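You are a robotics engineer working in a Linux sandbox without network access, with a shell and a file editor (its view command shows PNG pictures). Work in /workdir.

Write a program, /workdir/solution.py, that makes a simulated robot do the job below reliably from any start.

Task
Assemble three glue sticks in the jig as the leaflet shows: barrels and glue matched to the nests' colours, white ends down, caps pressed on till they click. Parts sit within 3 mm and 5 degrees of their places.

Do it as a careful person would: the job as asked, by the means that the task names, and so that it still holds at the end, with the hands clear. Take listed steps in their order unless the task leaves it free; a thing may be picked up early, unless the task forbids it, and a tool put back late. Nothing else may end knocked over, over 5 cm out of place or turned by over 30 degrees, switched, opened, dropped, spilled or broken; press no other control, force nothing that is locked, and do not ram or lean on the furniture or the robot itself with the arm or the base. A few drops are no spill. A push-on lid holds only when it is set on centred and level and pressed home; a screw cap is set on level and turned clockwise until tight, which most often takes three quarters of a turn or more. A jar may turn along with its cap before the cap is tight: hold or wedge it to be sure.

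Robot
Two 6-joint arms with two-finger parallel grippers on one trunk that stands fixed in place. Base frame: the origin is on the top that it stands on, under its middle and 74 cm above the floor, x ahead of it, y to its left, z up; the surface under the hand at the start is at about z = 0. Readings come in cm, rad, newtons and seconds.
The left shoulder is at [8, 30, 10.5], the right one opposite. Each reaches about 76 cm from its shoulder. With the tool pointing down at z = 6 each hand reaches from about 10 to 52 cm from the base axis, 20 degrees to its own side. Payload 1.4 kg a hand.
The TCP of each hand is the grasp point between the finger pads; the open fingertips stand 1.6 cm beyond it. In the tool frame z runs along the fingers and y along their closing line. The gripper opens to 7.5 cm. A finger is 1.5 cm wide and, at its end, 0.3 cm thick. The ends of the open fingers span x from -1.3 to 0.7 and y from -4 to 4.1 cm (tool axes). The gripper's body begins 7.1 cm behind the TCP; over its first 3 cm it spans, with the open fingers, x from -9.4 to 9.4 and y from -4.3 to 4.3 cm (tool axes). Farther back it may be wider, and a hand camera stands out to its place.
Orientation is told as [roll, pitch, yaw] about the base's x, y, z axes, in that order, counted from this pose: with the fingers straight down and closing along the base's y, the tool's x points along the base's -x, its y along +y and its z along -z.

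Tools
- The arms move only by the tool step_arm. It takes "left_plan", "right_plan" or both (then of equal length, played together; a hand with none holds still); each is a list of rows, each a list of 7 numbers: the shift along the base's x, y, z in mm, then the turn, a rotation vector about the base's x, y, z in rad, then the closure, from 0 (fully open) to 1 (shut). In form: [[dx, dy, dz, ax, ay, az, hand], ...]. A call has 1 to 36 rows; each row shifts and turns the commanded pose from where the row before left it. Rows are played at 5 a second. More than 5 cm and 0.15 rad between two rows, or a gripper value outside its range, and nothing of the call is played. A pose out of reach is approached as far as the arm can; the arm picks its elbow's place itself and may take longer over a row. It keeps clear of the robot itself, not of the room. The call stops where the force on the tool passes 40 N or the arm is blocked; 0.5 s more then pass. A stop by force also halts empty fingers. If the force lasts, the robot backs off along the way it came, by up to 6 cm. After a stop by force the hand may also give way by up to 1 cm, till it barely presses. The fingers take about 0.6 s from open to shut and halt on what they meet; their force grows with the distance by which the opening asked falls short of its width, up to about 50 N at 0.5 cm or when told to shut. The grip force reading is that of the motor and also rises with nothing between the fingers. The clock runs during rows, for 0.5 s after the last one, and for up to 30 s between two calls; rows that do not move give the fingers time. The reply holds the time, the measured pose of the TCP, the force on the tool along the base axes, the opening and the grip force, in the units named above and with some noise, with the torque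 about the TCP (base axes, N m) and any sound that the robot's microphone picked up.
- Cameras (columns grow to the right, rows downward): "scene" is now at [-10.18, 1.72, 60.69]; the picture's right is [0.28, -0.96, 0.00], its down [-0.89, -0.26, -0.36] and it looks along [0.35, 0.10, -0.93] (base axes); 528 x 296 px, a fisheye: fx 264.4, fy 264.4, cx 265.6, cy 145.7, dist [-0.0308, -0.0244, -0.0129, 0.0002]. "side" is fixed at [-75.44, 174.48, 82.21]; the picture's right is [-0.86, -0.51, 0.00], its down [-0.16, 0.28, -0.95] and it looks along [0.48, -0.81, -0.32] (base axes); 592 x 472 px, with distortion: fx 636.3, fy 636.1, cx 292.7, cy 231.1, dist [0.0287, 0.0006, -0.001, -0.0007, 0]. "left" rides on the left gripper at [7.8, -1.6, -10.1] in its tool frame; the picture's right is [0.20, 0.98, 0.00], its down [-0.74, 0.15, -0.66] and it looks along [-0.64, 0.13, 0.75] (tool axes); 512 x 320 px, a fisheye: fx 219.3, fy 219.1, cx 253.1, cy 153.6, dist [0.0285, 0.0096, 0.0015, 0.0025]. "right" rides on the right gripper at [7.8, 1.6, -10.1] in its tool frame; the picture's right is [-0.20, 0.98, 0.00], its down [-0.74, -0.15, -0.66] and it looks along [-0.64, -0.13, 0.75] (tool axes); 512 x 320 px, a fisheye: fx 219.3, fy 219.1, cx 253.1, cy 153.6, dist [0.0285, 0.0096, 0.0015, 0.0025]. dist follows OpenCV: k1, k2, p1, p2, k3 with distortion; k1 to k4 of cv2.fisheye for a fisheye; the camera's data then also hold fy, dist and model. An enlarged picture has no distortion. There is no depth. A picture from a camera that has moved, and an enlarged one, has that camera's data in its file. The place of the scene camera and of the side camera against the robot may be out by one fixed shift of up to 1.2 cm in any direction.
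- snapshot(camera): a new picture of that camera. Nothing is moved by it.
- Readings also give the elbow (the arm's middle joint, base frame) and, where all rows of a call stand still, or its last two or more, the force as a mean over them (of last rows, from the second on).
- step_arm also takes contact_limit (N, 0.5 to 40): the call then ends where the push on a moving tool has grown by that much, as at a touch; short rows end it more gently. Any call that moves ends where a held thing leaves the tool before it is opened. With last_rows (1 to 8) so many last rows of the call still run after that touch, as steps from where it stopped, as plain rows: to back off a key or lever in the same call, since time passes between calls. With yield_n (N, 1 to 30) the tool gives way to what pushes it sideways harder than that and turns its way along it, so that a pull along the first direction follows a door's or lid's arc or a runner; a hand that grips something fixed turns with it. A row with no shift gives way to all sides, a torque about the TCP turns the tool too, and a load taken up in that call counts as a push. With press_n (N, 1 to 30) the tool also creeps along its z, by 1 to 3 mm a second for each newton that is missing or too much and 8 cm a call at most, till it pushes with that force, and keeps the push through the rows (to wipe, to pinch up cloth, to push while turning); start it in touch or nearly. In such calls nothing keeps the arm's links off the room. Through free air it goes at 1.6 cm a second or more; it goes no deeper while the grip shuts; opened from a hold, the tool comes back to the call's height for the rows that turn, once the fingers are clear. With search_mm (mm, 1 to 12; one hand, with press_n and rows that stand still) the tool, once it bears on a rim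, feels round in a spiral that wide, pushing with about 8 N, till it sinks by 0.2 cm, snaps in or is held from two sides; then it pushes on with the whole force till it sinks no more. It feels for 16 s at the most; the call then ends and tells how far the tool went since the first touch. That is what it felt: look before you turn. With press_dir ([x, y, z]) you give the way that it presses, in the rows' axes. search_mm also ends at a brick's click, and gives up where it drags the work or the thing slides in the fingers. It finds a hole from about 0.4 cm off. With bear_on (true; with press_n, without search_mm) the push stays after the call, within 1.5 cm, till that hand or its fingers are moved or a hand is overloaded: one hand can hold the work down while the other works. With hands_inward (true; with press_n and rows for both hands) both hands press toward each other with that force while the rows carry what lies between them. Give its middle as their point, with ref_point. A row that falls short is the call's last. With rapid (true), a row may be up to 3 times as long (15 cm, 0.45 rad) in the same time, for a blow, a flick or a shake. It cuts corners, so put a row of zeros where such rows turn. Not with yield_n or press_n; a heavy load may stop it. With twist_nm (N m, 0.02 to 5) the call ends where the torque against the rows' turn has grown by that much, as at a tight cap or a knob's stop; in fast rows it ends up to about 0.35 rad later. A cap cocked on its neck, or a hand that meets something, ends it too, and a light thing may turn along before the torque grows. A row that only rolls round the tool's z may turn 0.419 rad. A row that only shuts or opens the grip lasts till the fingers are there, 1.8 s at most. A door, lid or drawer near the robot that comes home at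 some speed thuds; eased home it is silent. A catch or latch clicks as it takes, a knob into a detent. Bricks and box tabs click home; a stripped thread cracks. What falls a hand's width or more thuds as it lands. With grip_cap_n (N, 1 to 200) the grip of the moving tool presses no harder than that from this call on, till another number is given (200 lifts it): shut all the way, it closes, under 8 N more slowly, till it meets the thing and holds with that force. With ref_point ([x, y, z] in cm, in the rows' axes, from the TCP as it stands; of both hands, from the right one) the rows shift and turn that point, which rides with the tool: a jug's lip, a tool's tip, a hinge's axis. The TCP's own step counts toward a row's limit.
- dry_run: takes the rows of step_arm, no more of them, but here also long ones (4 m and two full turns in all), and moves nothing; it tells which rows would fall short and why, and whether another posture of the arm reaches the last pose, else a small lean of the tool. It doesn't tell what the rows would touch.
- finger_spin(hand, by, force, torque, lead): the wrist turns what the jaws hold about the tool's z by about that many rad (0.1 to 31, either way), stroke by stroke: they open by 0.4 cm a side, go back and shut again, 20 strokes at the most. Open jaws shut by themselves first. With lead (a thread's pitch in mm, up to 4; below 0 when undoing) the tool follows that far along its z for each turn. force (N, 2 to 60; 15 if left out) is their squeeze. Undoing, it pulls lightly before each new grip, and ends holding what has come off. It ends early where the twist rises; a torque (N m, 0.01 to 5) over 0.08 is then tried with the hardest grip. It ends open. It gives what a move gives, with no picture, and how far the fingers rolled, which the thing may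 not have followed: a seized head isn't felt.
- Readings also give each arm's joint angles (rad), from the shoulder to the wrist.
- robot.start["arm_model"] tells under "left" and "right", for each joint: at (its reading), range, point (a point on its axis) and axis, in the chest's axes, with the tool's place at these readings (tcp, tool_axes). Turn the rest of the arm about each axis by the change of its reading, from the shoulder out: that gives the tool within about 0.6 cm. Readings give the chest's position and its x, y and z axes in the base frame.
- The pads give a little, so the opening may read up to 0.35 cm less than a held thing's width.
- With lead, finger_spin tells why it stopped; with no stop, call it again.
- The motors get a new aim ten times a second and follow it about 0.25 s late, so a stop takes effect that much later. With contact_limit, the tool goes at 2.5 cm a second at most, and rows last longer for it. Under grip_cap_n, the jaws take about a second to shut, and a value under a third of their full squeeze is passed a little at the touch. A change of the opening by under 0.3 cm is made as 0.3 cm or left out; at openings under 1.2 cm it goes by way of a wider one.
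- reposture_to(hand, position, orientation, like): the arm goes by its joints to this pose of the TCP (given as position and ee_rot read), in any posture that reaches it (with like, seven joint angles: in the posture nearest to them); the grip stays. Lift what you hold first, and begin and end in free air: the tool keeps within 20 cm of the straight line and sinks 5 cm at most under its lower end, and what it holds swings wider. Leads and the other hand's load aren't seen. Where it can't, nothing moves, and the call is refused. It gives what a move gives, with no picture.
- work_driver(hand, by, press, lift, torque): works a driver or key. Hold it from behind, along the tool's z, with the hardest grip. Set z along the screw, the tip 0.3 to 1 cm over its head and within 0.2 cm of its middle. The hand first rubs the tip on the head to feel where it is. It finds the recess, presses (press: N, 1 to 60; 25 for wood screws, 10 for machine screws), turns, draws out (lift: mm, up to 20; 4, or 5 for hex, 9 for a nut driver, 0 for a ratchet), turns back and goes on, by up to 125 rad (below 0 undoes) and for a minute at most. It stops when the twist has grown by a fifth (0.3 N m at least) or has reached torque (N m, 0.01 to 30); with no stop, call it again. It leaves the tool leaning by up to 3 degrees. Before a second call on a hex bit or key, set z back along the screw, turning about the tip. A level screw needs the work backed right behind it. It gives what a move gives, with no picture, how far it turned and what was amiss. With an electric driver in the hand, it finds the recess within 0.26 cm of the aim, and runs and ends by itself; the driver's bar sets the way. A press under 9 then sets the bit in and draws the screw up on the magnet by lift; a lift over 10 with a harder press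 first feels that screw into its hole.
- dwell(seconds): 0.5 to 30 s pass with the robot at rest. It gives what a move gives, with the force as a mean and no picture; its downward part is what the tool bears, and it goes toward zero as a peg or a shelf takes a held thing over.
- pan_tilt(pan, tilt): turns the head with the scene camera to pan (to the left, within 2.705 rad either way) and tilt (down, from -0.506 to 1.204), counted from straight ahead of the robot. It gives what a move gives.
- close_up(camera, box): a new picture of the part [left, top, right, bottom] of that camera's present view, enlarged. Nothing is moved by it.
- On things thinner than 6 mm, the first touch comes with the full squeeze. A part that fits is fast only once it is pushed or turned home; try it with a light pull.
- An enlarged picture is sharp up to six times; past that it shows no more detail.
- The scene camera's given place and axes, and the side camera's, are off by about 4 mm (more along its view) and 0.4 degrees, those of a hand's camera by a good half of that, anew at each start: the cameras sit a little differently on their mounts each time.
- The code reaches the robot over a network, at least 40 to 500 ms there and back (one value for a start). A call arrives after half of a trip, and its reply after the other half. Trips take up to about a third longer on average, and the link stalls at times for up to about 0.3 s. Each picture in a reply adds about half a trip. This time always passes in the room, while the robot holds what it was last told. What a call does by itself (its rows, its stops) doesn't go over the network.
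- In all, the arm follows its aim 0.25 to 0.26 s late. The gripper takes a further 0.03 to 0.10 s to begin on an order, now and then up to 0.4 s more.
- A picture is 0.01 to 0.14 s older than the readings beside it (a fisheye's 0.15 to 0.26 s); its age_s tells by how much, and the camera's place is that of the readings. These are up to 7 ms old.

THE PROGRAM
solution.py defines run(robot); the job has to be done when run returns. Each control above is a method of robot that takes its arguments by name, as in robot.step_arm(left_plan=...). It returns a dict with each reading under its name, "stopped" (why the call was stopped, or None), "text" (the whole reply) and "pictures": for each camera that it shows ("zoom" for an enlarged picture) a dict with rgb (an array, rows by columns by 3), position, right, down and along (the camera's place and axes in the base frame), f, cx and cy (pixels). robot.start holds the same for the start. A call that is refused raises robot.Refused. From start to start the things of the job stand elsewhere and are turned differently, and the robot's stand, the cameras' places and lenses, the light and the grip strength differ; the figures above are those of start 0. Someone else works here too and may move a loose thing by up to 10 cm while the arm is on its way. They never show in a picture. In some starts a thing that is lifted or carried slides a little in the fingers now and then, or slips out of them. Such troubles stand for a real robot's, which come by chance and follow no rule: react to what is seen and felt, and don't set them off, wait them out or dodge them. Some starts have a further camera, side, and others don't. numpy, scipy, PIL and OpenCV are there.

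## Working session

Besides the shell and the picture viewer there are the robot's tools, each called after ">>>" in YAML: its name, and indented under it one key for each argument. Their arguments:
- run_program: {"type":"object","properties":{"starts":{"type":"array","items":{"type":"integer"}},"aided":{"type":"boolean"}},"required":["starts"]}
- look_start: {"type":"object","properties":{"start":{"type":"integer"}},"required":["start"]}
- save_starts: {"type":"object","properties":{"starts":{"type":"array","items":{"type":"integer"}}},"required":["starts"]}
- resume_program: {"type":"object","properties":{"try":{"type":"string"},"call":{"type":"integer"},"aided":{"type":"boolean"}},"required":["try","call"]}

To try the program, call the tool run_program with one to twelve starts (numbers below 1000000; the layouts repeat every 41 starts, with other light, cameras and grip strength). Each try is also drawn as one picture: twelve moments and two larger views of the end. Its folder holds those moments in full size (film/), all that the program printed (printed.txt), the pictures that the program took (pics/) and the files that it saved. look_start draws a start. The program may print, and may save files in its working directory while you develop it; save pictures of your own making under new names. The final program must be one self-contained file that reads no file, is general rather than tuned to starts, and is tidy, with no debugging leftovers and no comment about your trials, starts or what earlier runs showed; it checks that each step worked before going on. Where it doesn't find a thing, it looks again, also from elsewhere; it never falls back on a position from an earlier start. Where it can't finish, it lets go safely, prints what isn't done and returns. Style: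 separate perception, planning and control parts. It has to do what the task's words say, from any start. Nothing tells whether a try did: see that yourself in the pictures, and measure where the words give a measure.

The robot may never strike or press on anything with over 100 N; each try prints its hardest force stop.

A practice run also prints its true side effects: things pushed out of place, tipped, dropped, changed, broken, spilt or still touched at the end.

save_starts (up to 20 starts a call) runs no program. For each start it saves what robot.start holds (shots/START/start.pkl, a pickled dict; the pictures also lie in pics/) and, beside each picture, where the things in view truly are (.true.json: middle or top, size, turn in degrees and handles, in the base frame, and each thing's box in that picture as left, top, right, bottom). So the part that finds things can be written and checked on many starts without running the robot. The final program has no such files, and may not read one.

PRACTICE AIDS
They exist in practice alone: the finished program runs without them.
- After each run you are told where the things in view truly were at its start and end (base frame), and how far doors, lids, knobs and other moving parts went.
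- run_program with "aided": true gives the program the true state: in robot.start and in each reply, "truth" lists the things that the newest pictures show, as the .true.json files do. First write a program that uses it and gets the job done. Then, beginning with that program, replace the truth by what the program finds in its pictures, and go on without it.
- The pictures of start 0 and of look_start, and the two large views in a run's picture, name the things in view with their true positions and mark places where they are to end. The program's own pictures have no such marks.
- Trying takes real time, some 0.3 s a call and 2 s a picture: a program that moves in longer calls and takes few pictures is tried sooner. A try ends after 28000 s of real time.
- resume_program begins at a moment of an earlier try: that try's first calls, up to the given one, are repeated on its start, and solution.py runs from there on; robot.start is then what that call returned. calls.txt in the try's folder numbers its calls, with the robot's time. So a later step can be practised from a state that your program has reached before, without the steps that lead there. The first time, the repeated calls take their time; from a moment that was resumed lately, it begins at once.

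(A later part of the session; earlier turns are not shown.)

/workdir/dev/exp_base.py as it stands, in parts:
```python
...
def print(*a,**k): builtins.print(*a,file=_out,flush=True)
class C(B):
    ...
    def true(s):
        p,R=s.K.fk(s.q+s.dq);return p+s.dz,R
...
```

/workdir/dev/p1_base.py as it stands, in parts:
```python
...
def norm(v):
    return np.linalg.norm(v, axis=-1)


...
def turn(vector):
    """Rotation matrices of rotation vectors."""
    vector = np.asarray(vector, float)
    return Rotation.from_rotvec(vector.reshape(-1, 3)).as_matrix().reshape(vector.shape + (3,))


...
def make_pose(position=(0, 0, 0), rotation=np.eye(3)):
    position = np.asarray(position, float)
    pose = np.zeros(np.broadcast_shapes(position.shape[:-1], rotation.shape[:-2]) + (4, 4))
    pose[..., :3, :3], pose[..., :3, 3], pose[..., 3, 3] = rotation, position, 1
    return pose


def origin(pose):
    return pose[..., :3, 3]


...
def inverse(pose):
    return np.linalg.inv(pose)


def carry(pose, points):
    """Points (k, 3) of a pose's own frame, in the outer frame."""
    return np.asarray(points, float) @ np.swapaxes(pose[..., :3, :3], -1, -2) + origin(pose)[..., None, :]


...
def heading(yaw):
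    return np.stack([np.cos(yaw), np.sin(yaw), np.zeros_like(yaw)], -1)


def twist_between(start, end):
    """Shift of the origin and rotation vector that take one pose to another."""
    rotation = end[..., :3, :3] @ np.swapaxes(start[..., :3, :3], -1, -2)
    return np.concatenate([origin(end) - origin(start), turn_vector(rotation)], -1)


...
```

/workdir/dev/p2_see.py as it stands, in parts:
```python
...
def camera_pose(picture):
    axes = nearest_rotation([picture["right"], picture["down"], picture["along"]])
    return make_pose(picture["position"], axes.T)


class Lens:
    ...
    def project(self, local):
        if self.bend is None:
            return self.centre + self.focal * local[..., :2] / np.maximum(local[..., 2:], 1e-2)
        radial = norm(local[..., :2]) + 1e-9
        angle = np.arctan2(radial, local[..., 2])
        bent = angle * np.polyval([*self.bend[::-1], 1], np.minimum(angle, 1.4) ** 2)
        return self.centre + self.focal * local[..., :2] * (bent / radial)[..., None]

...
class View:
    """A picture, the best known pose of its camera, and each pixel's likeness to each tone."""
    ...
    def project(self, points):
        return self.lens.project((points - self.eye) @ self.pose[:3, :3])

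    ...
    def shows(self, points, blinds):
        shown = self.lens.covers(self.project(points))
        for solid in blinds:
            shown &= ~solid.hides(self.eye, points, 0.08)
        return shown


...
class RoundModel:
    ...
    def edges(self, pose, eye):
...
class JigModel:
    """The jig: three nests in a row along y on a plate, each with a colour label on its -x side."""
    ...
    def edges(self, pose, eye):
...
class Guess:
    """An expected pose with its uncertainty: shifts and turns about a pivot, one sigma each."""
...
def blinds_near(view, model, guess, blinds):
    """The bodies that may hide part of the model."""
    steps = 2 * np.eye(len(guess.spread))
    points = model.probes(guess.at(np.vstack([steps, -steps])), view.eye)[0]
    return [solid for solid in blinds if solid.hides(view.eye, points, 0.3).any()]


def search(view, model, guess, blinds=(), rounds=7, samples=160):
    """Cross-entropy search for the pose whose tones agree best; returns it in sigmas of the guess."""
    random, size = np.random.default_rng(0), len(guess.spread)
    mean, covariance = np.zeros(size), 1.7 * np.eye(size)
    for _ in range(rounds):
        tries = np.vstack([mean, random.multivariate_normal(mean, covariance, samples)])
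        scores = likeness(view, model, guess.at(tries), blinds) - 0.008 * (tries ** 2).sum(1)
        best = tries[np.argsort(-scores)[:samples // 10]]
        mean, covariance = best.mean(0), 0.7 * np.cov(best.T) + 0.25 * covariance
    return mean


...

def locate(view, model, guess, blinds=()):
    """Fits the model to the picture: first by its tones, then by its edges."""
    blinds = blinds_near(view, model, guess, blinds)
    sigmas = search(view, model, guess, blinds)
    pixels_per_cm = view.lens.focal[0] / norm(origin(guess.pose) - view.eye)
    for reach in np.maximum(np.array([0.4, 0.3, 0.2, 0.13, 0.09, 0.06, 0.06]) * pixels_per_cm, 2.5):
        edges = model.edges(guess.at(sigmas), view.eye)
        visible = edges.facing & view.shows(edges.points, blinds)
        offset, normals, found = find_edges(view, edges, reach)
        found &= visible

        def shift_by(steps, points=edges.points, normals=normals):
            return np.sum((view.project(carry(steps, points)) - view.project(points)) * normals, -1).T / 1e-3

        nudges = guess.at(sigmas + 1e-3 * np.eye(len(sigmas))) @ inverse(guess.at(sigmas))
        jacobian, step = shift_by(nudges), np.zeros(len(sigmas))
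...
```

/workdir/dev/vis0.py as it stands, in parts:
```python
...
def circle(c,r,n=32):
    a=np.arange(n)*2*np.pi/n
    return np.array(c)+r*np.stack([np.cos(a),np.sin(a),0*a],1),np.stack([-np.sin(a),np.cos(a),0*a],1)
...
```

View /workdir/start0/pics/000_side.png

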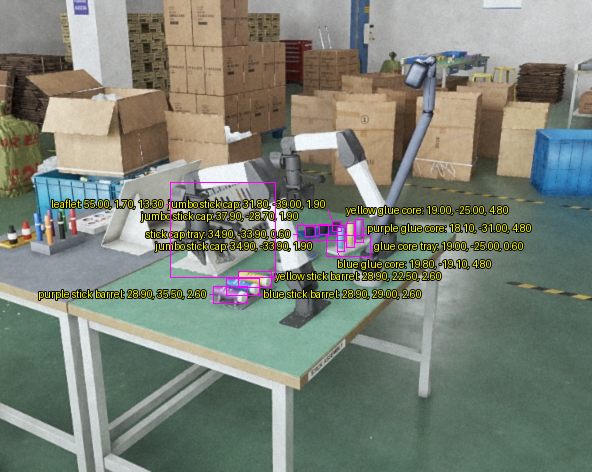

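View /workdir/start0/pics/000_scene.png

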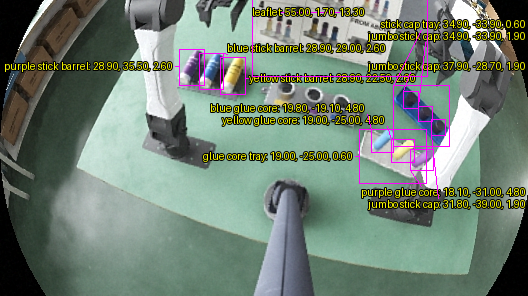

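```bash
cd /workdir; cat > dev/t_bar.py <<'EOF'
exec(''.join(open(f'/workdir/dev/{f}.py').read() for f in ('p1_base','p2_see','p3_plan')))
import pickle,json,glob,time,sys
np.set_printoptions(precision=2,suppress=True,linewidth=200)
def truth(i):
    T={}
    for f in glob.glob(f'/workdir/shots/{i}/pics/*.true.json'):
        for t in json.load(open(f))['things']: T[(t['name'],tuple(t['centre']))]=t
    return list(T.values())
for i in range(41):
    s=pickle.load(open(f'/workdir/shots/{i}/start.pkl','rb'));T=truth(i)
    yj=[t for t in T if t['name']=='blue stick barrel'][0]['centre'][1]-29
    lf=[t for t in T if t['name']=='leaflet']
    if not lf: print(i,yj,'no leaflet');continue
    lf=lf[0];yaw=np.radians(lf['yaw']+90);P=make_pose(np.array([*lf['centre'][:2],0])-9.65*heading(yaw),turn(yaw*UP))
    c=carry(P,[(0,21.1,0),(0,-21.1,0)])
    print(i,yj,lf['centre'],round(np.degrees(yaw)),lf['size'],'left corner',c[0][:2]-[0,yj],'right',c[1][:2]-[0,yj],'side' in s['pictures'])
print(s['arm_model']['left'])
EOF
python3 dev/t_bar.py
```

```text
0 0.0 [55.0, 1.7, 13.3] 4 [42.0, 19.3, 26.5] left corner [43.9  22.08] right [ 46.85 -20.02] True
1 -20.0 no leaflet
2 -5.0 [45.8, 1.0, 13.3] 0 [42.0, 19.3, 26.5] left corner [36.15 27.1 ] right [ 36.15 -15.1 ] True
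3 20.0 [54.8, 22.0, 13.3] 3 [42.0, 19.3, 26.5] left corner [44.06 22.57] right [ 46.27 -19.58] True
4 -20.0 no leaflet
5 0.0 [49.2, 11.7, 13.3] 3 [42.0, 19.3, 26.5] left corner [38.46 32.27] right [40.67 -9.88] True
6 10.0 [55.8, 18.2, 13.3] 0 [42.0, 19.3, 26.5] left corner [46.15 29.3 ] right [ 46.15 -12.9 ] True
7 10.0 [57.9, 17.4, 13.3] 1 [42.0, 19.3, 26.5] left corner [47.88 28.33] right [ 48.62 -13.87] True
8 0.0 [51.8, 9.2, 13.3] -4 [42.0, 19.3, 26.5] left corner [43.65 30.92] right [ 40.7  -11.18] True
9 -5.0 [50.8, 2.7, 13.3] 14 [42.0, 19.3, 26.5] left corner [36.33 25.84] right [ 46.54 -15.11] True
10 10.0 [54.9, 15.4, 13.3] -7 [42.0, 19.3, 26.5] left corner [47.89 27.52] right [ 42.75 -14.37] True
11 10.0 [53.2, 19.2, 13.3] -8 [42.0, 19.3, 26.5] left corner [46.58 31.44] right [ 40.71 -10.35] True
12 20.0 [48.3, 26.3, 13.3] -7 [42.0, 19.3, 26.5] left corner [41.29 28.42] right [ 36.15 -13.47] True
13 10.0 [57.9, 3.5, 13.3] 0 [42.0, 19.3, 26.5] left corner [48.25 14.6 ] right [ 48.25 -27.6 ] True
14 10.0 [51.7, 17.0, 13.3] -14 [42.0, 19.3, 26.5] left corner [47.44 29.81] right [ 37.23 -11.14] True
15 0.0 [54.5, 4.0, 13.3] -7 [42.0, 19.3, 26.5] left corner [47.49 26.12] right [ 42.35 -15.77] True
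16 -20.0 [52.3, -10.2, 13.3] 2 [42.0, 19.3, 26.5] left corner [41.92 30.55] right [ 43.39 -11.62] True
17 0.0 [58.2, 0.0, 13.3] 1 [42.0, 19.3, 26.5] left corner [48.18 20.93] right [ 48.92 -21.27] True
18 10.0 [55.0, 18.9, 13.3] -8 [42.0, 19.3, 26.5] left corner [48.38 31.14] right [ 42.51 -10.65] True
19 20.0 no leaflet
20 -20.0 [52.7, -12.4, 13.3] -9 [42.0, 19.3, 26.5] left corner [46.47 29.95] right [ 39.87 -11.73] True
21 -20.0 [52.1, -17.8, 13.3] 2 [42.0, 19.3, 26.5] left corner [41.72 22.95] right [ 43.19 -19.22] True
22 10.0 [53.5, 17.6, 13.3] 5 [42.0, 19.3, 26.5] left corner [42.05 27.78] right [ 45.73 -14.26] True
23 0.0 [56.3, -0.7, 13.3] -6 [42.0, 19.3, 26.5] left corner [48.91 21.29] right [ 44.5  -20.68] True
24 10.0 [49.6, 18.7, 13.3] 9 [42.0, 19.3, 26.5] left corner [36.77 28.03] right [ 43.37 -13.65] True
25 10.0 [50.2, 15.2, 13.3] 5 [42.0, 19.3, 26.5] left corner [38.75 25.38] right [ 42.43 -16.66] True
26 10.0 [56.7, 21.0, 13.3] -2 [42.0, 19.3, 26.5] left corner [47.79 32.42] right [46.32 -9.75] True
27 10.0 [54.7, 17.3, 13.3] -5 [42.0, 19.3, 26.5] left corner [46.93 29.16] right [ 43.25 -12.88] True
28 -5.0 [56.7, -3.8, 13.3] -2 [42.0, 19.3, 26.5] left corner [47.79 22.62] right [ 46.32 -19.55] True
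29 -20.0 [48.8, -8.4, 13.3] 9 [42.0, 19.3, 26.5] left corner [35.97 30.93] right [ 42.57 -10.75] True
30 10.0 [56.1, 17.4, 13.3] 5 [42.0, 19.3, 26.5] left corner [44.65 27.58] right [ 48.33 -14.46] True
31 10.0 [54.6, 8.5, 13.3] 7 [42.0, 19.3, 26.5] left corner [42.45 18.27] right [ 47.59 -23.62] True
32 10.0 [52.8, 18.1, 13.3] 13 [42.0, 19.3, 26.5] left corner [38.65 26.49] right [ 48.14 -14.63] True
33 20.0 [48.9, 25.9, 13.3] 4 [42.0, 19.3, 26.5] left corner [37.8  26.28] right [ 40.75 -15.82] True
34 -20.0 no leaflet
35 -20.0 [57.5, -23.9, 13.3] 3 [42.0, 19.3, 26.5] left corner [46.76 16.67] right [ 48.97 -25.48] True
36 0.0 [55.3, -10.0, 13.3] -5 [42.0, 19.3, 26.5] left corner [47.53 11.86] right [ 43.85 -30.18] True
37 5.0 [55.8, 12.9, 13.3] -2 [42.0, 19.3, 26.5] left corner [46.89 29.32] right [ 45.42 -12.85] True
38 -20.0 [53.5, -30.1, 13.3] 0 [42.0, 19.3, 26.5] left corner [43.85 11.  ] right [ 43.85 -31.2 ] True
39 -20.0 [51.8, -10.5, 13.3] -19 [42.0, 19.3, 26.5] left corner [49.55 32.59] right [35.81 -7.31] True
40 10.0 [49.4, 14.8, 13.3] 0 [42.0, 19.3, 26.5] left corner [39.75 25.9 ] right [ 39.75 -16.3 ] True
{'at': [0.20874, 0.43703, 0.0, 1.33046, 1.38457, 1.56765, 0.20909], 'range': [[-2.58309, 3.01942], [-1.53589, 2.05949], [0.0, 0.0], [0.03491, 3.05433], [-1.53589, 1.53589], [0.03491, 3.10669], [-2.05949, 2.05949]], 'point': [[6.0, 30.0, -4.09], [7.96, 29.58, 0.0], [7.96, 29.58, 0.0], [18.89, 27.27, 23.92], [43.54, 22.05, 25.02], [47.33, 21.25, 17.58], [43.43, 22.06, 14.09]], 'axis': [[0.0, 0.0, -1.0], [0.2072, 0.9783, 0.0], [0.0, 0.0, 0.0], [0.2072, 0.9783, 0.0], [0.2072, 0.9783, 0.0], [0.9782, -0.2072, -0.0104], [0.0109, 0.001, 0.9999]], 'slides': [False, False, False, False, False, False, False], 'tcp': [38.88, 22.05, 1.04], 'tool_axes': [[-0.9999, -0.0003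, 0.0109], [-0.0003, 1.0, -0.001], [-0.0109, -0.001, -0.9999]]}
```

```bash
cd /workdir; ls runs/005_start0/pics | head -30; python3 - <<'EOF'
import pickle,cv2,numpy as np
ims=[]
for s in (0,13,17):
    L=pickle.load(open(f'runs/007_start{s}/log.pkl','rb'))
    print([(t,list(r.get('pictures',{}))) for t,r in L][:40])
    for t,r in L:
        if 'scene' in r.get('pictures',{}): ims.append(r['pictures']['scene']['rgb'][:,:,::-1])
for s in (2,29,33):
    ims.append(pickle.load(open(f'shots/{s}/start.pkl','rb'))['pictures']['scene']['rgb'][:,:,::-1])
ims=[cv2.resize(i,None,fx=1.5,fy=1.5,interpolation=cv2.INTER_CUBIC) for i in ims]
print([i.shape for i in ims])
cv2.imwrite('view/m.png',np.vstack([np.hstack(ims[i:i+2]) for i in range(0,len(ims)-1,2)]))
EOF
```

```text
000_left.json
000_left.png
000_right.json
000_right.png
000_scene.json
000_scene.png
000_side.json
000_side.png
002_scene.json
002_scene.png
003_zoom.json
003_zoom.png
004_zoom.json
004_zoom.png
005_zoom.json
005_zoom.png
006_zoom.json
006_zoom.png
007_zoom.json
007_zoom.png
008_zoom.json
008_zoom.png
009_zoom.json
009_zoom.png
010_zoom.json
010_zoom.png
011_zoom.json
011_zoom.png
[('scene', ['scene']), ('jig scene', ['zoom']), ('snap left', ['left']), ('jig left', ['zoom']), ('snap left', ['left']), ('jig left', ['zoom']), ('snap left', ['left']), ('jig left', ['zoom']), ('snap left', ['left']), ('jig left', ['zoom']), ('snap left', ['left']), ('jig left', ['zoom']), ('snap left', ['left']), ('jig left', ['zoom']), ('snap left', ['left']), ('jig left', ['zoom']), ('snap left', ['left']), ('jig left', ['zoom']), ('snap left', ['left']), ('jig left', ['zoom']), ('snap left', ['left']), ('jig left', ['zoom']), ('grip', ['zoom']), ('grip', ['zoom']), ('grip', ['zoom']), ('grip', ['zoom']), ('snap right', ['right']),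 ('jig right', ['zoom']), ('snap right', ['right']), ('jig right', ['zoom']), ('snap right', ['right']), ('jig right', ['zoom']), ('snap right', ['right']), ('jig right', ['zoom']), ('snap right', ['right']), ('jig right', ['zoom']), ('snap right', ['right']), ('jig right', ['zoom']), ('snap right', ['right']), ('jig right', ['zoom'])]
[('scene', ['scene']), ('jig scene', ['zoom']), ('snap left', ['left']), ('jig left', ['zoom']), ('snap left', ['left']), ('jig left', ['zoom']), ('snap left', ['left']), ('jig left', ['zoom']), ('snap left', ['left']), ('jig left', ['zoom']), ('snap left', ['left']), ('jig left', ['zoom']), ('snap left', ['left']), ('jig left', ['zoom']), ('snap left', ['left']), ('jig left', ['zoom']), ('snap left', ['left']), ('jig left', ['zoom']), ('snap left', ['left']), ('jig left', ['zoom']), ('snap left', ['left']), ('jig left', ['zoom']), ('snap right', ['right']), ('jig right', ['zoom']), ('snap right', ['right']), ('jig right', ['zoom']), ('snap right', ['right']), ('jig right', ['zoom']), ('snap right', ['right']), ('jig right', ['zoom']), ('snap right', ['right']), ('jig right', ['zoom']), ('snap right', ['right']), ('jig right', ['zoom']), ('snap right', ['right']), ('jig right', ['zoom'])]
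[('scene', ['scene']), ('jig scene', ['zoom']), ('snap left', ['left']), ('jig left', ['zoom']), ('snap left', ['left']), ('jig left', ['zoom']), ('snap left', ['left']), ('jig left', ['zoom']), ('snap left', ['left']), ('jig left', ['zoom']), ('snap left', ['left']), ('jig left', ['zoom']), ('snap left', ['left']), ('jig left', ['zoom']), ('snap left', ['left']), ('jig left', ['zoom']), ('snap left', ['left']), ('jig left', ['zoom']), ('snap left', ['left']), ('jig left', ['zoom']), ('snap left', ['left']), ('jig left', ['zoom']), ('grip', ['zoom']), ('grip', ['zoom']), ('grip', ['zoom']), ('grip', ['zoom']), ('snap right', ['right']), ('jig right', ['zoom']), ('snap right', ['right']), ('jig right', ['zoom']), ('snap right', ['right']), ('jig right', ['zoom']), ('snap right', ['right']), ('jig right', ['zoom']), ('snap right', ['right']), ('jig right', ['zoom']), ('snap right', ['right']), ('jig right', ['zoom']), ('snap right', ['right']), ('jig right', ['zoom'])]
[(444, 792, 3), (444, 792, 3), (444, 792, 3), (444, 792, 3), (444, 792, 3), (444, 792, 3)]
```

View /workdir/view/m.png

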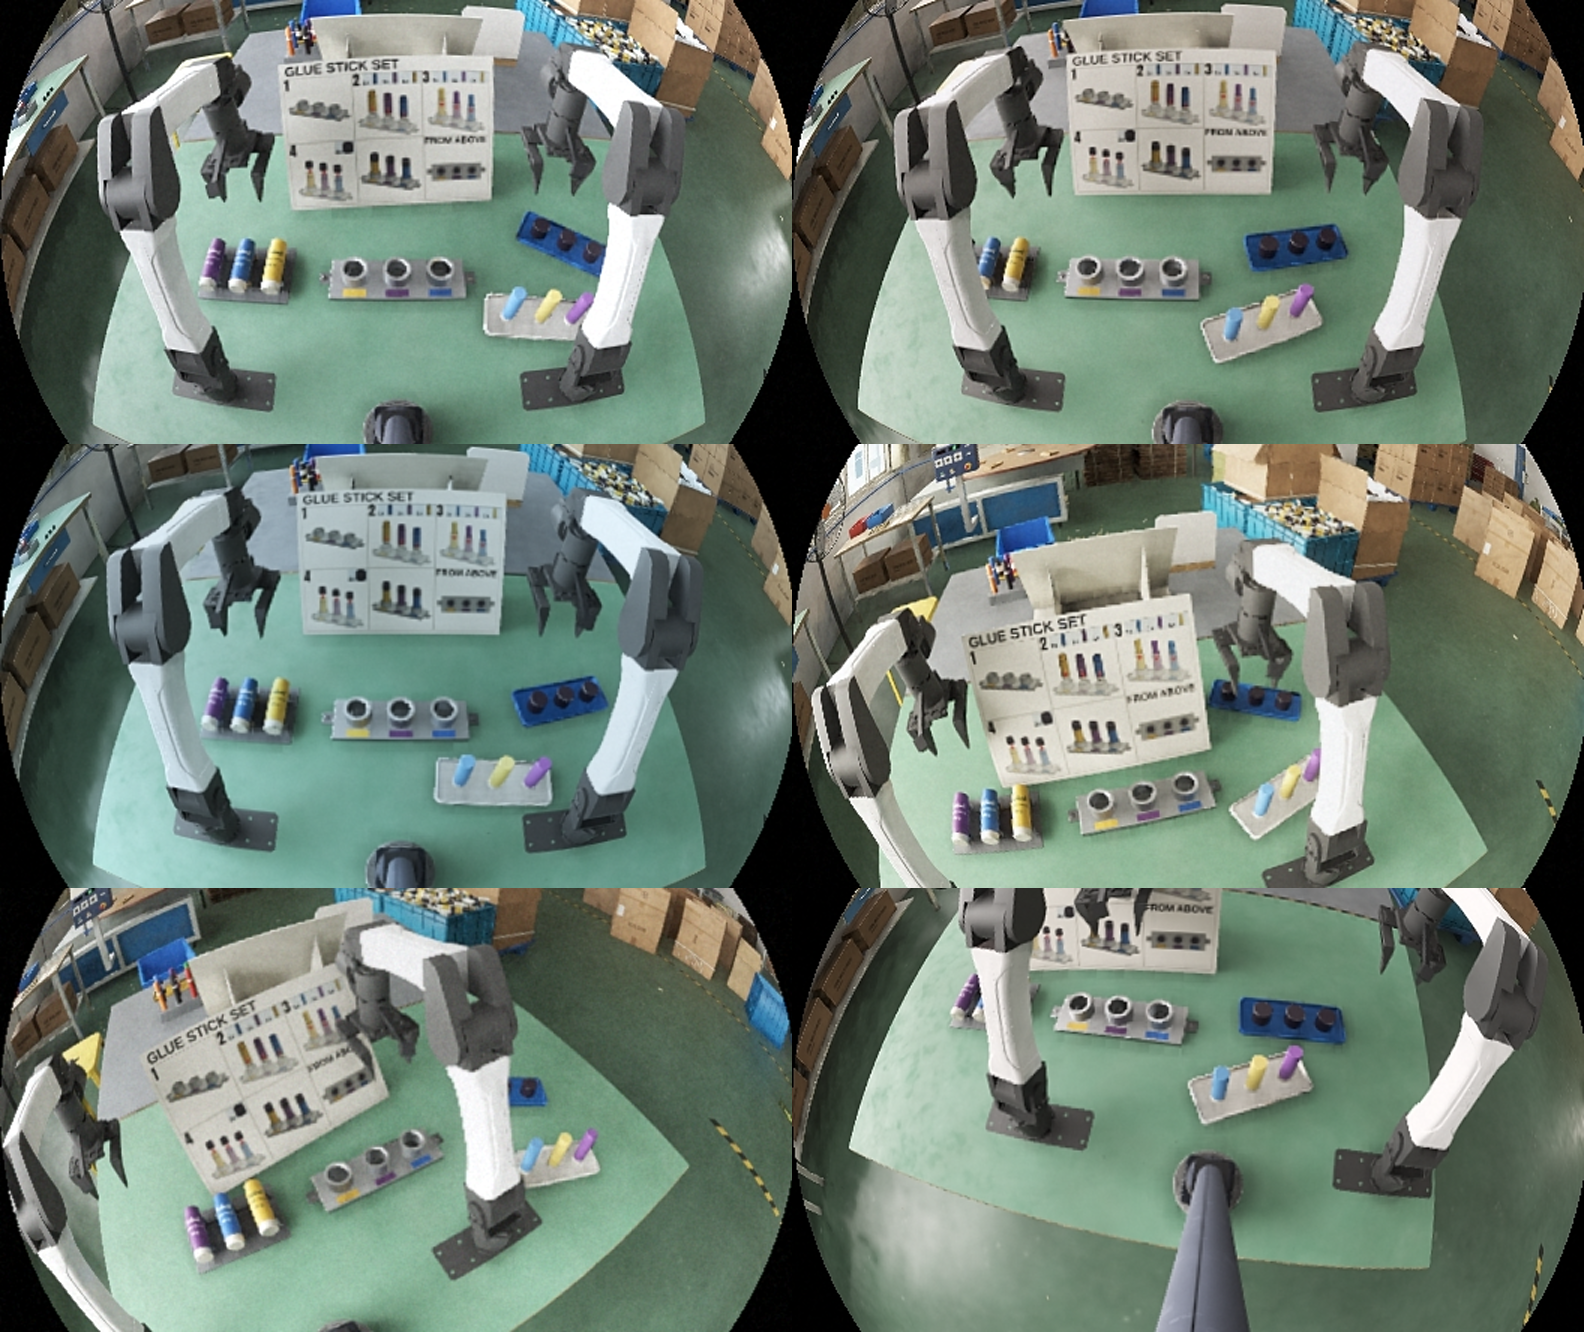

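```bash
cd /workdir; cat > dev/devlib.py <<'EOF'
import pickle,json,glob,time,sys,os
def load_parts(*names):
    return ''.join(open(f'/workdir/dev/{f}.py').read() for f in names)
def overlay(view,items,blinds=(),size=None,text=''):
    im=np.ascontiguousarray(np.clip(view.image,0,255).astype(np.uint8)[:,:,::-1])
    for model,pose,col in items:
        e=model.edges(pose,view.eye);vis=e.facing&view.shows(e.points,blinds)
        for p in view.project(e.points)[vis]: cv2.circle(im,(int(p[0]*16),int(p[1]*16)),16,col,-1,cv2.LINE_AA,4)
    if size:
        s=size/max(im.shape[:2]);im=cv2.resize(im,None,fx=s,fy=s,interpolation=cv2.INTER_AREA)
        out=np.zeros((size,size,3),np.uint8);out[:im.shape[0],:im.shape[1]]=im[:size,:size];im=out
    for k,t in enumerate(text.split('\n')): cv2.putText(im,t,(3,13+14*k),0,0.45,(0,0,255),1,cv2.LINE_AA)
    return im
def sheet(ims,n,path='/workdir/view/m.png'):
    ims=list(ims)
    while len(ims)%n: ims.append(ims[0]*0)
    cv2.imwrite(path,np.vstack([np.hstack(ims[i:i+n]) for i in range(0,len(ims),n)]))
def truth(i):
    T={}
    for f in glob.glob(f'/workdir/shots/{i%41}/pics/*.true.json'):
        for t in json.load(open(f))['things']: T[(t['name'],tuple(t['centre']))]=t
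    return list(T.values())
EOF
cat > dev/t_jig.py <<'EOF'
exec(open('/workdir/dev/devlib.py').read());exec(load_parts('p1_base','p2_see','p3_plan'))
np.set_printoptions(precision=2,suppress=True,linewidth=200)
for s in (0,13,17):
    L=pickle.load(open(f'/workdir/runs/007_start{s}/log.pkl','rb'));yj={0:0,13:10,17:0}[s]
    J=make_pose([28,yj,0]);ims=[]
    for t,r in L:
        if t in('jig left','jig right'):
            p=r['pictures']['zoom'];v=View(p,camera_pose(p),(1,1,1));t0=time.time()
            g=Guess(J,0.8*np.eye(3),0.04*np.eye(3),v.eye)
            S=locate(v,JigModel(),g)
            tw=twist_between(v.pose,J@inverse(S.pose)@v.pose)
            print(s,t,round(S.likeness,2),round(S.support,2),S.count,tw[:3],np.degrees(tw[3:]),np.sqrt(np.diag(S.covariance))*[10,10,10,57,57,57],round(time.time()-t0,2))
            ims.append(overlay(v,[(JigModel(),J,(255,0,0)),(JigModel(),S.pose,(0,0,255))],size=320,text=t))
    sheet(ims,5,f'/workdir/view/j{s}.png')
print(L[3][1].keys());print({k:v for k,v in L[3][1]['pictures']['zoom'].items() if k!='rgb'})
EOF
python3 dev/t_jig.py
```

```text
0 jig left 0.98 0.88 443 [ 0.28 -0.27 -0.24] [-1.48 -1.16 -2.07] [0.9  0.64 0.49 0.15 0.24 0.08] 0.07
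0 jig left 1.0 0.92 479 [-0.1   0.05 -0.15] [-1.28 -0.87 -2.12] [1.   0.82 0.61 0.16 0.27 0.09] 0.06
0 jig left 1.0 0.92 479 [-0.3   0.11 -0.06] [-1.18 -0.63 -2.1 ] [1.02 0.85 0.65 0.17 0.27 0.1 ] 0.06
0 jig left 1.0 0.9 473 [-0.26  0.17 -0.2 ] [-1.45 -0.87 -2.18] [0.7  0.5  0.29 0.13 0.21 0.05] 0.07
0 jig left 0.95 0.95 471 [-0.19  0.02 -0.01] [-0.74 -0.79 -1.98] [0.71 0.93 0.84 0.15 0.25 0.15] 0.06
0 jig left 0.99 0.94 452 [ 0.14 -0.34 -0.04] [-1.   -1.86 -2.11] [0.7  0.53 0.7  0.13 0.23 0.11] 0.06
0 jig left 0.95 0.57 265 [0.27 0.19 0.21] [-1.96 -1.13 -2.26] [1.16 0.67 1.07 0.2  0.37 0.14] 0.06
0 jig left 1.0 0.94 469 [ 0.06 -0.04 -0.18] [-0.97 -2.19 -2.16] [0.75 0.59 0.7  0.14 0.24 0.1 ] 0.05
0 jig left 0.95 0.56 268 [ 0.55  0.31 -0.23] [-2.74 -1.41 -2.14] [1.12 0.54 0.88 0.2  0.33 0.1 ] 0.05
0 jig left 0.98 0.9 450 [ 0.31 -0.26 -0.27] [-1.54 -1.09 -2.04] [0.92 0.65 0.5  0.15 0.25 0.08] 0.05
0 jig right 1.0 0.9 466 [ 0.36 -1.03  0.24] [-4.79  1.98 -1.6 ] [1.09 0.69 0.64 0.17 0.28 0.09] 0.05
0 jig right 1.0 0.91 473 [ 0.49 -0.76 -0.2 ] [-4.6   1.44 -1.47] [1.05 0.84 0.69 0.17 0.28 0.1 ] 0.05
0 jig right 1.0 0.93 480 [ 0.62 -0.62 -0.44] [-4.59  1.2  -1.4 ] [0.96 0.8  0.61 0.16 0.27 0.1 ] 0.05
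0 jig right 1.0 0.92 470 [ 0.66 -0.36 -0.1 ] [-4.5   1.91 -1.29] [0.66 0.56 0.27 0.14 0.2  0.06] 0.05
0 jig right 0.94 0.92 455 [ 0.66 -1.12 -0.71] [-4.58  0.68 -1.42] [0.69 0.88 0.88 0.15 0.26 0.16] 0.05
0 jig right 0.84 0.86 427 [ 0.2  -1.28 -0.32] [-4.51  2.15 -1.35] [0.82 0.52 0.84 0.14 0.27 0.12] 0.05
0 jig right 0.92 0.87 440 [ 0.24 -0.93 -0.29] [-4.13  2.76 -1.41] [0.85 0.62 0.89 0.15 0.28 0.13] 0.05
0 jig right 0.71 0.22 98 [ 0.23  1.4  -0.09] [3.17 0.94 2.91] [1.83 1.53 1.88 0.37 0.64 0.34] 0.05
0 jig right 0.65 0.28 115 [-0.49  1.85  0.02] [4.12 0.58 0.87] [1.69 1.07 1.33 0.32 0.5  0.23] 0.05
0 jig right 1.0 0.88 457 [ 0.36 -1.04  0.23] [-4.76  1.91 -1.52] [1.11 0.71 0.65 0.17 0.29 0.1 ] 0.05
13 jig left 1.0 0.91 471 [ 0.48  0.45 -0.15] [2.02 2.15 1.36] [1.01 0.71 0.6  0.15 0.27 0.09] 0.05
13 jig left 1.0 0.91 475 [ 0.6   0.53 -0.33] [1.98 1.81 1.34] [0.99 0.82 0.66 0.16 0.28 0.1 ] 0.05
13 jig left 1.0 0.9 468 [ 0.62  0.58 -0.43] [1.95 1.69 1.23] [0.96 0.78 0.59 0.16 0.27 0.09] 0.05
13 jig left 1.0 0.94 485 [ 0.62  0.34 -0.27] [1.87 2.14 1.26] [0.63 0.51 0.25 0.13 0.19 0.05] 0.05
13 jig left 0.95 0.94 466 [ 0.72  0.82 -0.61] [2.17 1.31 0.98] [0.64 0.87 0.8  0.14 0.24 0.15] 0.05
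13 jig left 0.95 0.93 461 [ 0.38  0.54 -0.47] [1.91 2.1  0.76] [0.73 0.64 0.83 0.13 0.25 0.13] 0.06
13 jig left 0.98 0.95 470 [ 0.44  0.65 -0.49] [2.19 1.86 1.02] [0.71 0.5  0.78 0.12 0.25 0.11] 0.06
13 jig left 0.95 0.94 469 [ 0.39  0.42 -0.45] [1.46 2.41 0.76] [0.74 0.69 0.84 0.14 0.26 0.13] 0.05
13 jig left 1.0 0.93 468 [ 0.24  0.42 -0.24] [1.79 2.63 1.19] [0.8  0.44 0.64 0.13 0.24 0.09] 0.06
13 jig left 1.0 0.91 470 [ 0.49  0.45 -0.13] [2.05 2.21 1.35] [1.02 0.72 0.62 0.16 0.28 0.09] 0.06
13 jig right 0.92 0.92 476 [ 0.53 -0.26 -0.49] [-2.81  0.47 -0.51] [0.93 0.58 0.52 0.15 0.25 0.08] 0.06
13 jig right 0.91 0.96 471 [ 0.67 -0.52 -0.83] [-2.75  0.15 -0.47] [0.68 0.76 0.83 0.14 0.25 0.14] 0.06
13 jig right 0.74 0.89 442 [ 0.4  -0.42 -0.62] [-2.75  0.5  -0.31] [0.73 0.38 0.66 0.12 0.24 0.09] 0.06
13 jig right 0.81 0.92 459 [ 0.37 -0.37 -0.7 ] [-2.63  0.61 -0.29] [0.76 0.45 0.69 0.12 0.25 0.09] 0.06
13 jig right 0.62 0.87 427 [ 0.54 -0.53 -0.59] [-2.76  0.41 -0.51] [0.7  0.3  0.63 0.12 0.23 0.08] 0.06
13 jig right 0.65 0.85 431 [ 0.38 -0.35 -0.46] [-2.77  0.79 -0.36] [0.73 0.3  0.58 0.13 0.22 0.07] 0.06
13 jig right 0.9 0.92 475 [ 0.56 -0.3  -0.48] [-2.75  0.54 -0.58] [0.92 0.57 0.51 0.15 0.25 0.07] 0.06
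17 jig left 1.0 0.91 469 [0.78 0.27 0.15] [ 2.87 -1.81 -2.98] [0.98 0.67 0.53 0.16 0.25 0.07] 0.06
17 jig left 1.0 0.89 465 [ 0.54  0.48 -0.09] [ 3.18 -1.56 -3.12] [1.   0.81 0.58 0.16 0.27 0.09] 0.06
17 jig left 1.0 0.88 460 [ 0.34  0.55 -0.24] [ 3.22 -1.36 -3.32] [1.   0.85 0.58 0.17 0.27 0.09] 0.06
17 jig left 1.0 0.89 464 [ 0.22  0.38 -0.18] [ 2.88 -1.03 -3.75] [0.65 0.51 0.25 0.13 0.19 0.05] 0.06
17 jig left 0.95 0.96 475 [ 0.6   0.66 -0.27] [ 3.78 -2.28 -2.52] [0.68 0.84 0.77 0.15 0.24 0.13] 0.06
17 jig left 1.0 0.92 455 [ 0.67  0.37 -0.01] [ 3.37 -2.54 -2.27] [0.76 0.5  0.74 0.14 0.24 0.1 ] 0.06
17 jig left 0.99 0.91 440 [0.78 0.25 0.27] [ 3.27 -2.63 -2.1 ] [0.76 0.41 0.7  0.14 0.24 0.09] 0.06
17 jig left 1.0 0.94 474 [ 0.56  0.45 -0.28] [ 3.35 -2.41 -2.33] [0.76 0.54 0.71 0.13 0.24 0.09] 0.06
17 jig left 0.99 0.93 458 [0.75 0.14 0.22] [ 2.75 -2.29 -2.51] [0.78 0.4  0.63 0.15 0.22 0.07] 0.06
17 jig left 1.0 0.91 467 [0.8  0.26 0.15] [ 2.77 -1.81 -2.96] [0.97 0.67 0.52 0.16 0.25 0.07] 0.06
17 jig right 1.0 0.89 455 [-0.25  0.33 -0.53] [ 0.56 -0.61  1.  ] [0.96 0.66 0.53 0.15 0.26 0.08] 0.06
17 jig right 1.0 0.93 481 [-0.36  0.38 -0.56] [ 0.48 -0.66  0.99] [1.01 0.83 0.64 0.16 0.28 0.1 ] 0.06
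17 jig right 1.0 0.93 483 [-0.38  0.45 -0.56] [ 0.47 -0.63  0.92] [1.01 0.86 0.67 0.17 0.28 0.1 ] 0.06
17 jig right 1.0 0.91 478 [-0.36  0.38 -0.56] [ 0.67 -0.82  1.01] [0.71 0.51 0.3  0.13 0.21 0.05] 0.06
17 jig right 0.93 0.91 444 [-0.46  0.37 -0.55] [ 0.08 -0.64  1.  ] [0.71 0.99 0.89 0.16 0.26 0.16] 0.06
17 jig right 0.91 0.92 454 [-0.36  0.28 -0.48] [ 0.34 -1.15  1.38] [0.7  0.53 0.7  0.13 0.23 0.11] 0.06
17 jig right 0.97 0.92 463 [-0.34  0.22 -0.43] [ 0.38 -1.36  1.24] [0.76 0.62 0.73 0.14 0.25 0.11] 0.06
17 jig right 0.74 0.91 431 [-0.27  0.27 -0.43] [ 0.27 -0.89  1.17] [0.7  0.48 0.73 0.14 0.23 0.11] 0.06
17 jig right 0.6 0.87 422 [-0.24  0.31 -0.4 ] [ 0.47 -0.99  1.23] [0.74 0.41 0.59 0.14 0.22 0.08] 0.06
17 jig right 1.0 0.88 453 [-0.25  0.34 -0.51] [ 0.55 -0.63  0.99] [0.96 0.66 0.52 0.15 0.26 0.08] 0.06
dict_keys(['stopped', 'text', '1.45 times; it has an f, cx and cy of its own', 'truth', 'pictures'])
{'position': array([18.38,  8.2 , 24.01]), 'right': array([ 0.69,  0.72, -0.06]), 'down': array([ 0.42, -0.32,  0.85]), 'along': array([ 0.59, -0.61, -0.52]), 'f': 319.0, 'cx': 225.7, 'cy': 394.6, 'age_s': 0.185}
```

```bash
cd /workdir; python3 - <<'EOF'
import re
s=open('dev/p2_see.py').read()
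s=s.replace('''def search(view, model, guess, blinds=(), rounds=7, samples=160):
    """Cross-entropy search for the pose whose tones agree best; returns it in sigmas of the guess."""
    random, size = np.random.default_rng(0), len(guess.spread)
''','''def search(view, model, guess, blinds, seed=0, rounds=10, samples=160):
    """Cross-entropy search for the pose whose tones agree best; returns it in sigmas of the guess."""
    random, size = np.random.default_rng(seed), len(guess.spread)
''')
s=s.replace('''def locate(view, model, guess, blinds=()):
    """Fits the model to the picture: first by its tones, then by its edges."""
    blinds = blinds_near(view, model, guess, blinds)
    sigmas = search(view, model, guess, blinds)
    pixels_per_cm = view.lens.focal[0] / norm(origin(guess.pose) - view.eye)
    for reach in np.maximum(np.array([0.4, 0.3, 0.2, 0.13, 0.09, 0.06, 0.06]) * pixels_per_cm, 2.5):
''','''def fit_edges(view, model, guess, blinds, sigmas):
    """Moves the model from a rough pose onto the picture's edges."""
    pixels_per_cm = view.lens.focal[0] / norm(origin(guess.pose) - view.eye)
    for reach in np.maximum(np.array([0.5, 0.4, 0.3, 0.2, 0.13, 0.09, 0.06, 0.06]) * pixels_per_cm, 2.5):
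''')
s+='''

def locate(view, model, guess, blinds=()):
    """Fits the model to the picture: first by its tones, then by its edges; the best of a few starts."""
    blinds = blinds_near(view, model, guess, blinds)
    fits = [fit_edges(view, model, guess, blinds, search(view, model, guess, blinds, seed)) for seed in range(3)]
    return max(fits, key=lambda fit: fit.support + 0.5 * fit.likeness)
'''
open('dev/p2_see.py','w').write(s)
EOF
python3 dev/t_jig.py | awk '{print $1,$3,$4,$5,$6}' | tr '\n' ';'
cat > dev/t_round.py <<'EOF'
exec(open('/workdir/dev/devlib.py').read());exec(load_parts('p1_base','p2_see','p3_plan'))
np.set_printoptions(precision=2,suppress=True,linewidth=200)
for run in ('008','009'):
    L=pickle.load(open(f'/workdir/runs/{run}_start17/log.pkl','rb'))
    for t,r in L:
        if 'zoom' in r['pictures']: print(run,t,round(r['pictures']['zoom']['f']),[(x['name'][:12],x['centre'],x.get('tilt')) for x in r['truth'] if 'blue' in x['name'] or ('cap' in x['name'] and 'cap' in t and 'tray' not in x['name'])])
print(L[3][1]['truth'][0])
EOF
python3 dev/t_round.py
```

```text
0 left 0.98 0.88 443;0 left 1.0 0.92 479;0 left 1.0 0.92 479;0 left 1.0 0.9 473;0 left 0.95 0.95 471;0 left 0.99 0.94 452;0 left 0.9 0.56 259;0 left 1.0 0.94 469;0 left 0.96 0.56 269;0 left 0.98 0.9 450;0 right 1.0 0.9 466;0 right 1.0 0.91 473;0 right 1.0 0.93 481;0 right 1.0 0.92 470;0 right 0.94 0.92 455;0 right 0.84 0.86 427;0 right 0.92 0.87 440;0 right 0.74 0.3 127;0 right 0.66 0.3 126;0 right 1.0 0.88 458;13 left 1.0 0.91 471;13 left 1.0 0.91 475;13 left 1.0 0.9 468;13 left 1.0 0.94 485;13 left 0.95 0.94 466;13 left 0.95 0.93 461;13 left 0.98 0.95 470;13 left 0.95 0.94 469;13 left 1.0 0.93 468;13 left 1.0 0.91 470;13 right 0.92 0.92 477;13 right 0.91 0.96 471;13 right 0.74 0.89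 442;13 right 0.81 0.92 458;13 right 0.62 0.87 427;13 right 0.65 0.86 432;13 right 0.9 0.92 475;17 left 1.0 0.91 469;17 left 1.0 0.89 464;17 left 1.0 0.88 460;17 left 1.0 0.89 464;17 left 0.95 0.96 475;17 left 1.0 0.92 455;17 left 0.99 0.91 440;17 left 1.0 0.94 474;17 left 0.99 0.93 458;17 left 1.0 0.91 467;17 right 1.0 0.89 456;17 right 1.0 0.93 481;17 right 1.0 0.93 483;17 right 1.0 0.91 478;17 right 0.93 0.91 444;17 right 0.91 0.92 454;17 right 0.97 0.92 463;17 right 0.74 0.91 431;17 right 0.6 0.87 422;17 right 1.0 0.88 453;dict_keys(['stopped', '1.45 times; it has;{'position': 8.2 , 24.01]), 'right':;008 blue pre zoom 404 [('blue stick b', [28.9, 29.0, 2.6], 91), ('blue glue co', [15.7, -9.8, 4.8], 0)]
008 blue at zoom 405 [('blue stick b', [28.9, 29.0, 2.6], 91), ('blue glue co', [15.7, -9.8, 4.8], 0)]
008 blue held zoom 404 [('blue stick b', [28.9, 28.9, 2.7], 91), ('blue glue co', [15.7, -9.8, 4.8], 0)]
008 blue hover zoom 392 [('blue stick b', [28.1, -7.9, 9.4], 2), ('blue glue co', [15.7, -9.8, 4.8], 0)]
008 blue s 1469 [('blue stick b', [28.1, -7.9, 9.4], 2), ('blue glue co', [15.7, -9.8, 4.8], 0)]
008 blue in zoom 392 [('blue stick b', [28.1, -8.0, 9.0], 6), ('blue glue co', [15.7, -9.8, 4.8], 0)]
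008 blue rel zoom 392 [('blue stick b', [28.0, -7.5, 6.4], 0), ('blue glue co', [15.7, -9.8, 4.8], 0)]
008 blue s2 1469 [('blue stick b', [28.0, -7.5, 6.4], 0), ('blue glue co', [15.7, -9.8, 4.8], 0)]
008 blue cpre zoom 394 [('blue stick b', [28.0, -7.5, 6.4], 0), ('blue glue co', [15.7, -9.8, 4.8], 0)]
008 blue cat zoom 404 [('blue stick b', [28.0, -7.5, 6.4], 0), ('blue glue co', [15.7, -9.8, 4.8], 0)]
008 blue cheld zoom 404 [('blue stick b', [28.0, -7.5, 6.4], 0), ('blue glue co', [15.5, -9.6, 4.8], 0)]
008 blue chover zoom 393 [('blue stick b', [28.0, -7.5, 6.4], 0), ('blue glue co', [27.8, -7.3, 17.1], 0)]
008 blue s3 1480 [('blue stick b', [28.0, -7.5, 6.4], 0), ('blue glue co', [27.8, -7.3, 17.1], 0)]
009 blue m zoom 986 [('blue stick b', [28.3, -9.4, 8.0], 26), ('blue glue co', [27.8, -7.3, 17.1], 1)]
009 blue c2 zoom 986 [('blue stick b', [28.3, -9.4, 8.0], 26), ('blue glue co', [28.0, -7.4, 16.7], 1)]
009 blue c3 zoom 393 [('blue stick b', [28.3, -9.4, 8.0], 26), ('blue glue co', [28.1, -7.5, 14.8], 1)]
009 blue c4 zoom 394 [('blue stick b', [28.5, -10.1, 7.5], 39), ('blue glue co', [28.3, -7.0, 11.7], 2)]
009 blue c5 zoom 394 [('blue stick b', [27.2, -16.2, 2.2], 98), ('blue glue co', [21.4, -5.7, 1.2], 90)]
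009 blue c6 zoom 787 [('blue stick b', [27.1, -16.2, 2.2], 98), ('blue glue co', [21.4, -5.7, 1.2], 90)]
009 blue s4 1478 [('blue stick b', [27.1, -16.2, 2.2], 98), ('blue glue co', [21.4, -5.7, 1.2], 90)]
009 cap pre zoom 394 [('blue stick b', [27.1, -16.2, 2.2], 98), ('blue glue co', [21.4, -5.7, 1.2], 90), ('jumbo stick ', [30.4, -25.7, 1.9], 0), ('jumbo stick ', [31.5, -31.6, 1.9], 0), ('jumbo stick ', [32.6, -37.5, 1.9], 0)]
009 cap at zoom 404 [('blue stick b', [27.1, -16.2, 2.2], 98), ('blue glue co', [21.4, -5.7, 1.2], 90), ('jumbo stick ', [30.4, -25.7, 1.9], 0), ('jumbo stick ', [31.5, -31.6, 1.9], 0), ('jumbo stick ', [32.6, -37.5, 1.9], 0)]
009 cap held zoom 863 [('blue stick b', [27.1, -16.2, 2.2], 98), ('blue glue co', [21.4, -5.7, 1.2], 90), ('jumbo stick ', [30.4, -25.8, 1.9], 0), ('jumbo stick ', [31.5, -31.6, 1.9], 0), ('jumbo stick ', [32.6, -37.5, 1.9], 0)]
009 cap hover zoom 598 [('blue stick b', [27.1, -16.2, 2.2], 98), ('blue glue co', [21.4, -5.7, 1.2], 90), ('jumbo stick ', [27.9, -7.3, 14.4], 1), ('jumbo stick ', [31.5, -31.6, 1.9], 0), ('jumbo stick ', [32.6, -37.5, 1.9], 0)]
009 cap hover2 zoom 843 [('blue stick b', [27.1, -16.2, 2.2], 98), ('blue glue co', [21.4, -5.7, 1.2], 90), ('jumbo stick ', [27.8, -7.4, 14.2], 1), ('jumbo stick ', [31.5, -31.6, 1.9], 0), ('jumbo stick ', [32.6, -37.5, 1.9], 0)]
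009 cap hover2 zoom 842 [('blue stick b', [27.1, -16.2, 2.2], 98), ('blue glue co', [21.4, -5.7, 1.2], 90), ('jumbo stick ', [28.2, -7.7, 14.0], 1), ('jumbo stick ', [31.5, -31.6, 1.9], 0), ('jumbo stick ', [32.6, -37.5, 1.9], 0)]
009 cap touch zoom 598 [('blue stick b', [27.1, -16.2, 2.2], 98), ('blue glue co', [21.4, -5.7, 1.2], 90), ('jumbo stick ', [28.3, -7.7, 10.7], 1), ('jumbo stick ', [31.5, -31.6, 1.9], 0), ('jumbo stick ', [32.6, -37.5, 1.9], 0)]
009 cap p8 zoom 597 [('blue stick b', [27.1, -16.2, 2.2], 98), ('blue glue co', [21.4, -5.7, 1.2], 90), ('jumbo stick ', [28.3, -7.8, 8.8], 1), ('jumbo stick ', [31.5, -31.6, 1.9], 0), ('jumbo stick ', [32.6, -37.5, 1.9], 0)]
009 cap p14 zoom 598 [('blue stick b', [27.1, -16.2, 2.2], 98), ('blue glue co', [21.4, -5.7, 1.2], 90), ('jumbo stick ', [28.4, -7.7, 5.4], 1), ('jumbo stick ', [31.5, -31.6, 1.9], 0), ('jumbo stick ', [32.6, -37.5, 1.9], 0)]
009 cap p20 zoom 598 [('blue stick b', [27.1, -16.2, 2.2], 98), ('blue glue co', [21.4, -5.7, 1.2], 90), ('jumbo stick ', [28.5, -7.7, 5.4], 2), ('jumbo stick ', [31.5, -31.6, 1.9], 0), ('jumbo stick ', [32.6, -37.5, 1.9], 0)]
009 cap p26 zoom 598 [('blue stick b', [27.1, -16.2, 2.2], 98), ('blue glue co', [21.4, -5.7, 1.2], 90), ('jumbo stick ', [28.9, -7.2, 5.5], 0), ('jumbo stick ', [31.5, -31.6, 1.9], 0), ('jumbo stick ', [32.6, -37.5, 1.9], 0)]
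009 cap p30 zoom 598 [('blue stick b', [27.1, -16.2, 2.2], 98), ('blue glue co', [21.4, -5.7, 1.2], 90), ('jumbo stick ', [29.5, -6.6, 5.5], 0), ('jumbo stick ', [31.5, -31.6, 1.9], 0), ('jumbo stick ', [32.6, -37.5, 1.9], 0)]
009 cap done zoom 566 [('blue stick b', [27.1, -16.2, 2.2], 98), ('blue glue co', [21.4, -5.7, 1.2], 90), ('jumbo stick ', [38.3, 9.5, 1.8], 90), ('jumbo stick ', [31.5, -31.6, 1.9], 0), ('jumbo stick ', [32.6, -37.5, 1.9], 0)]
009 cap s5 1478 [('blue stick b', [27.1, -16.2, 2.2], 98), ('blue glue co', [21.4, -5.7, 1.2], 90), ('jumbo stick ', [38.4, 9.9, 1.8], 90), ('jumbo stick ', [31.5, -31.6, 1.9], 0), ('jumbo stick ', [32.6, -37.5, 1.9], 0)]
{'name': 'yellow stick barrel', 'centre': [28.9, 22.5, 2.6], 'size': [3.3, 3.3, 10.4], 'yaw': -90.0, 'tilt': 91, 'foot_top_z': [0.9, 4.3]}
```

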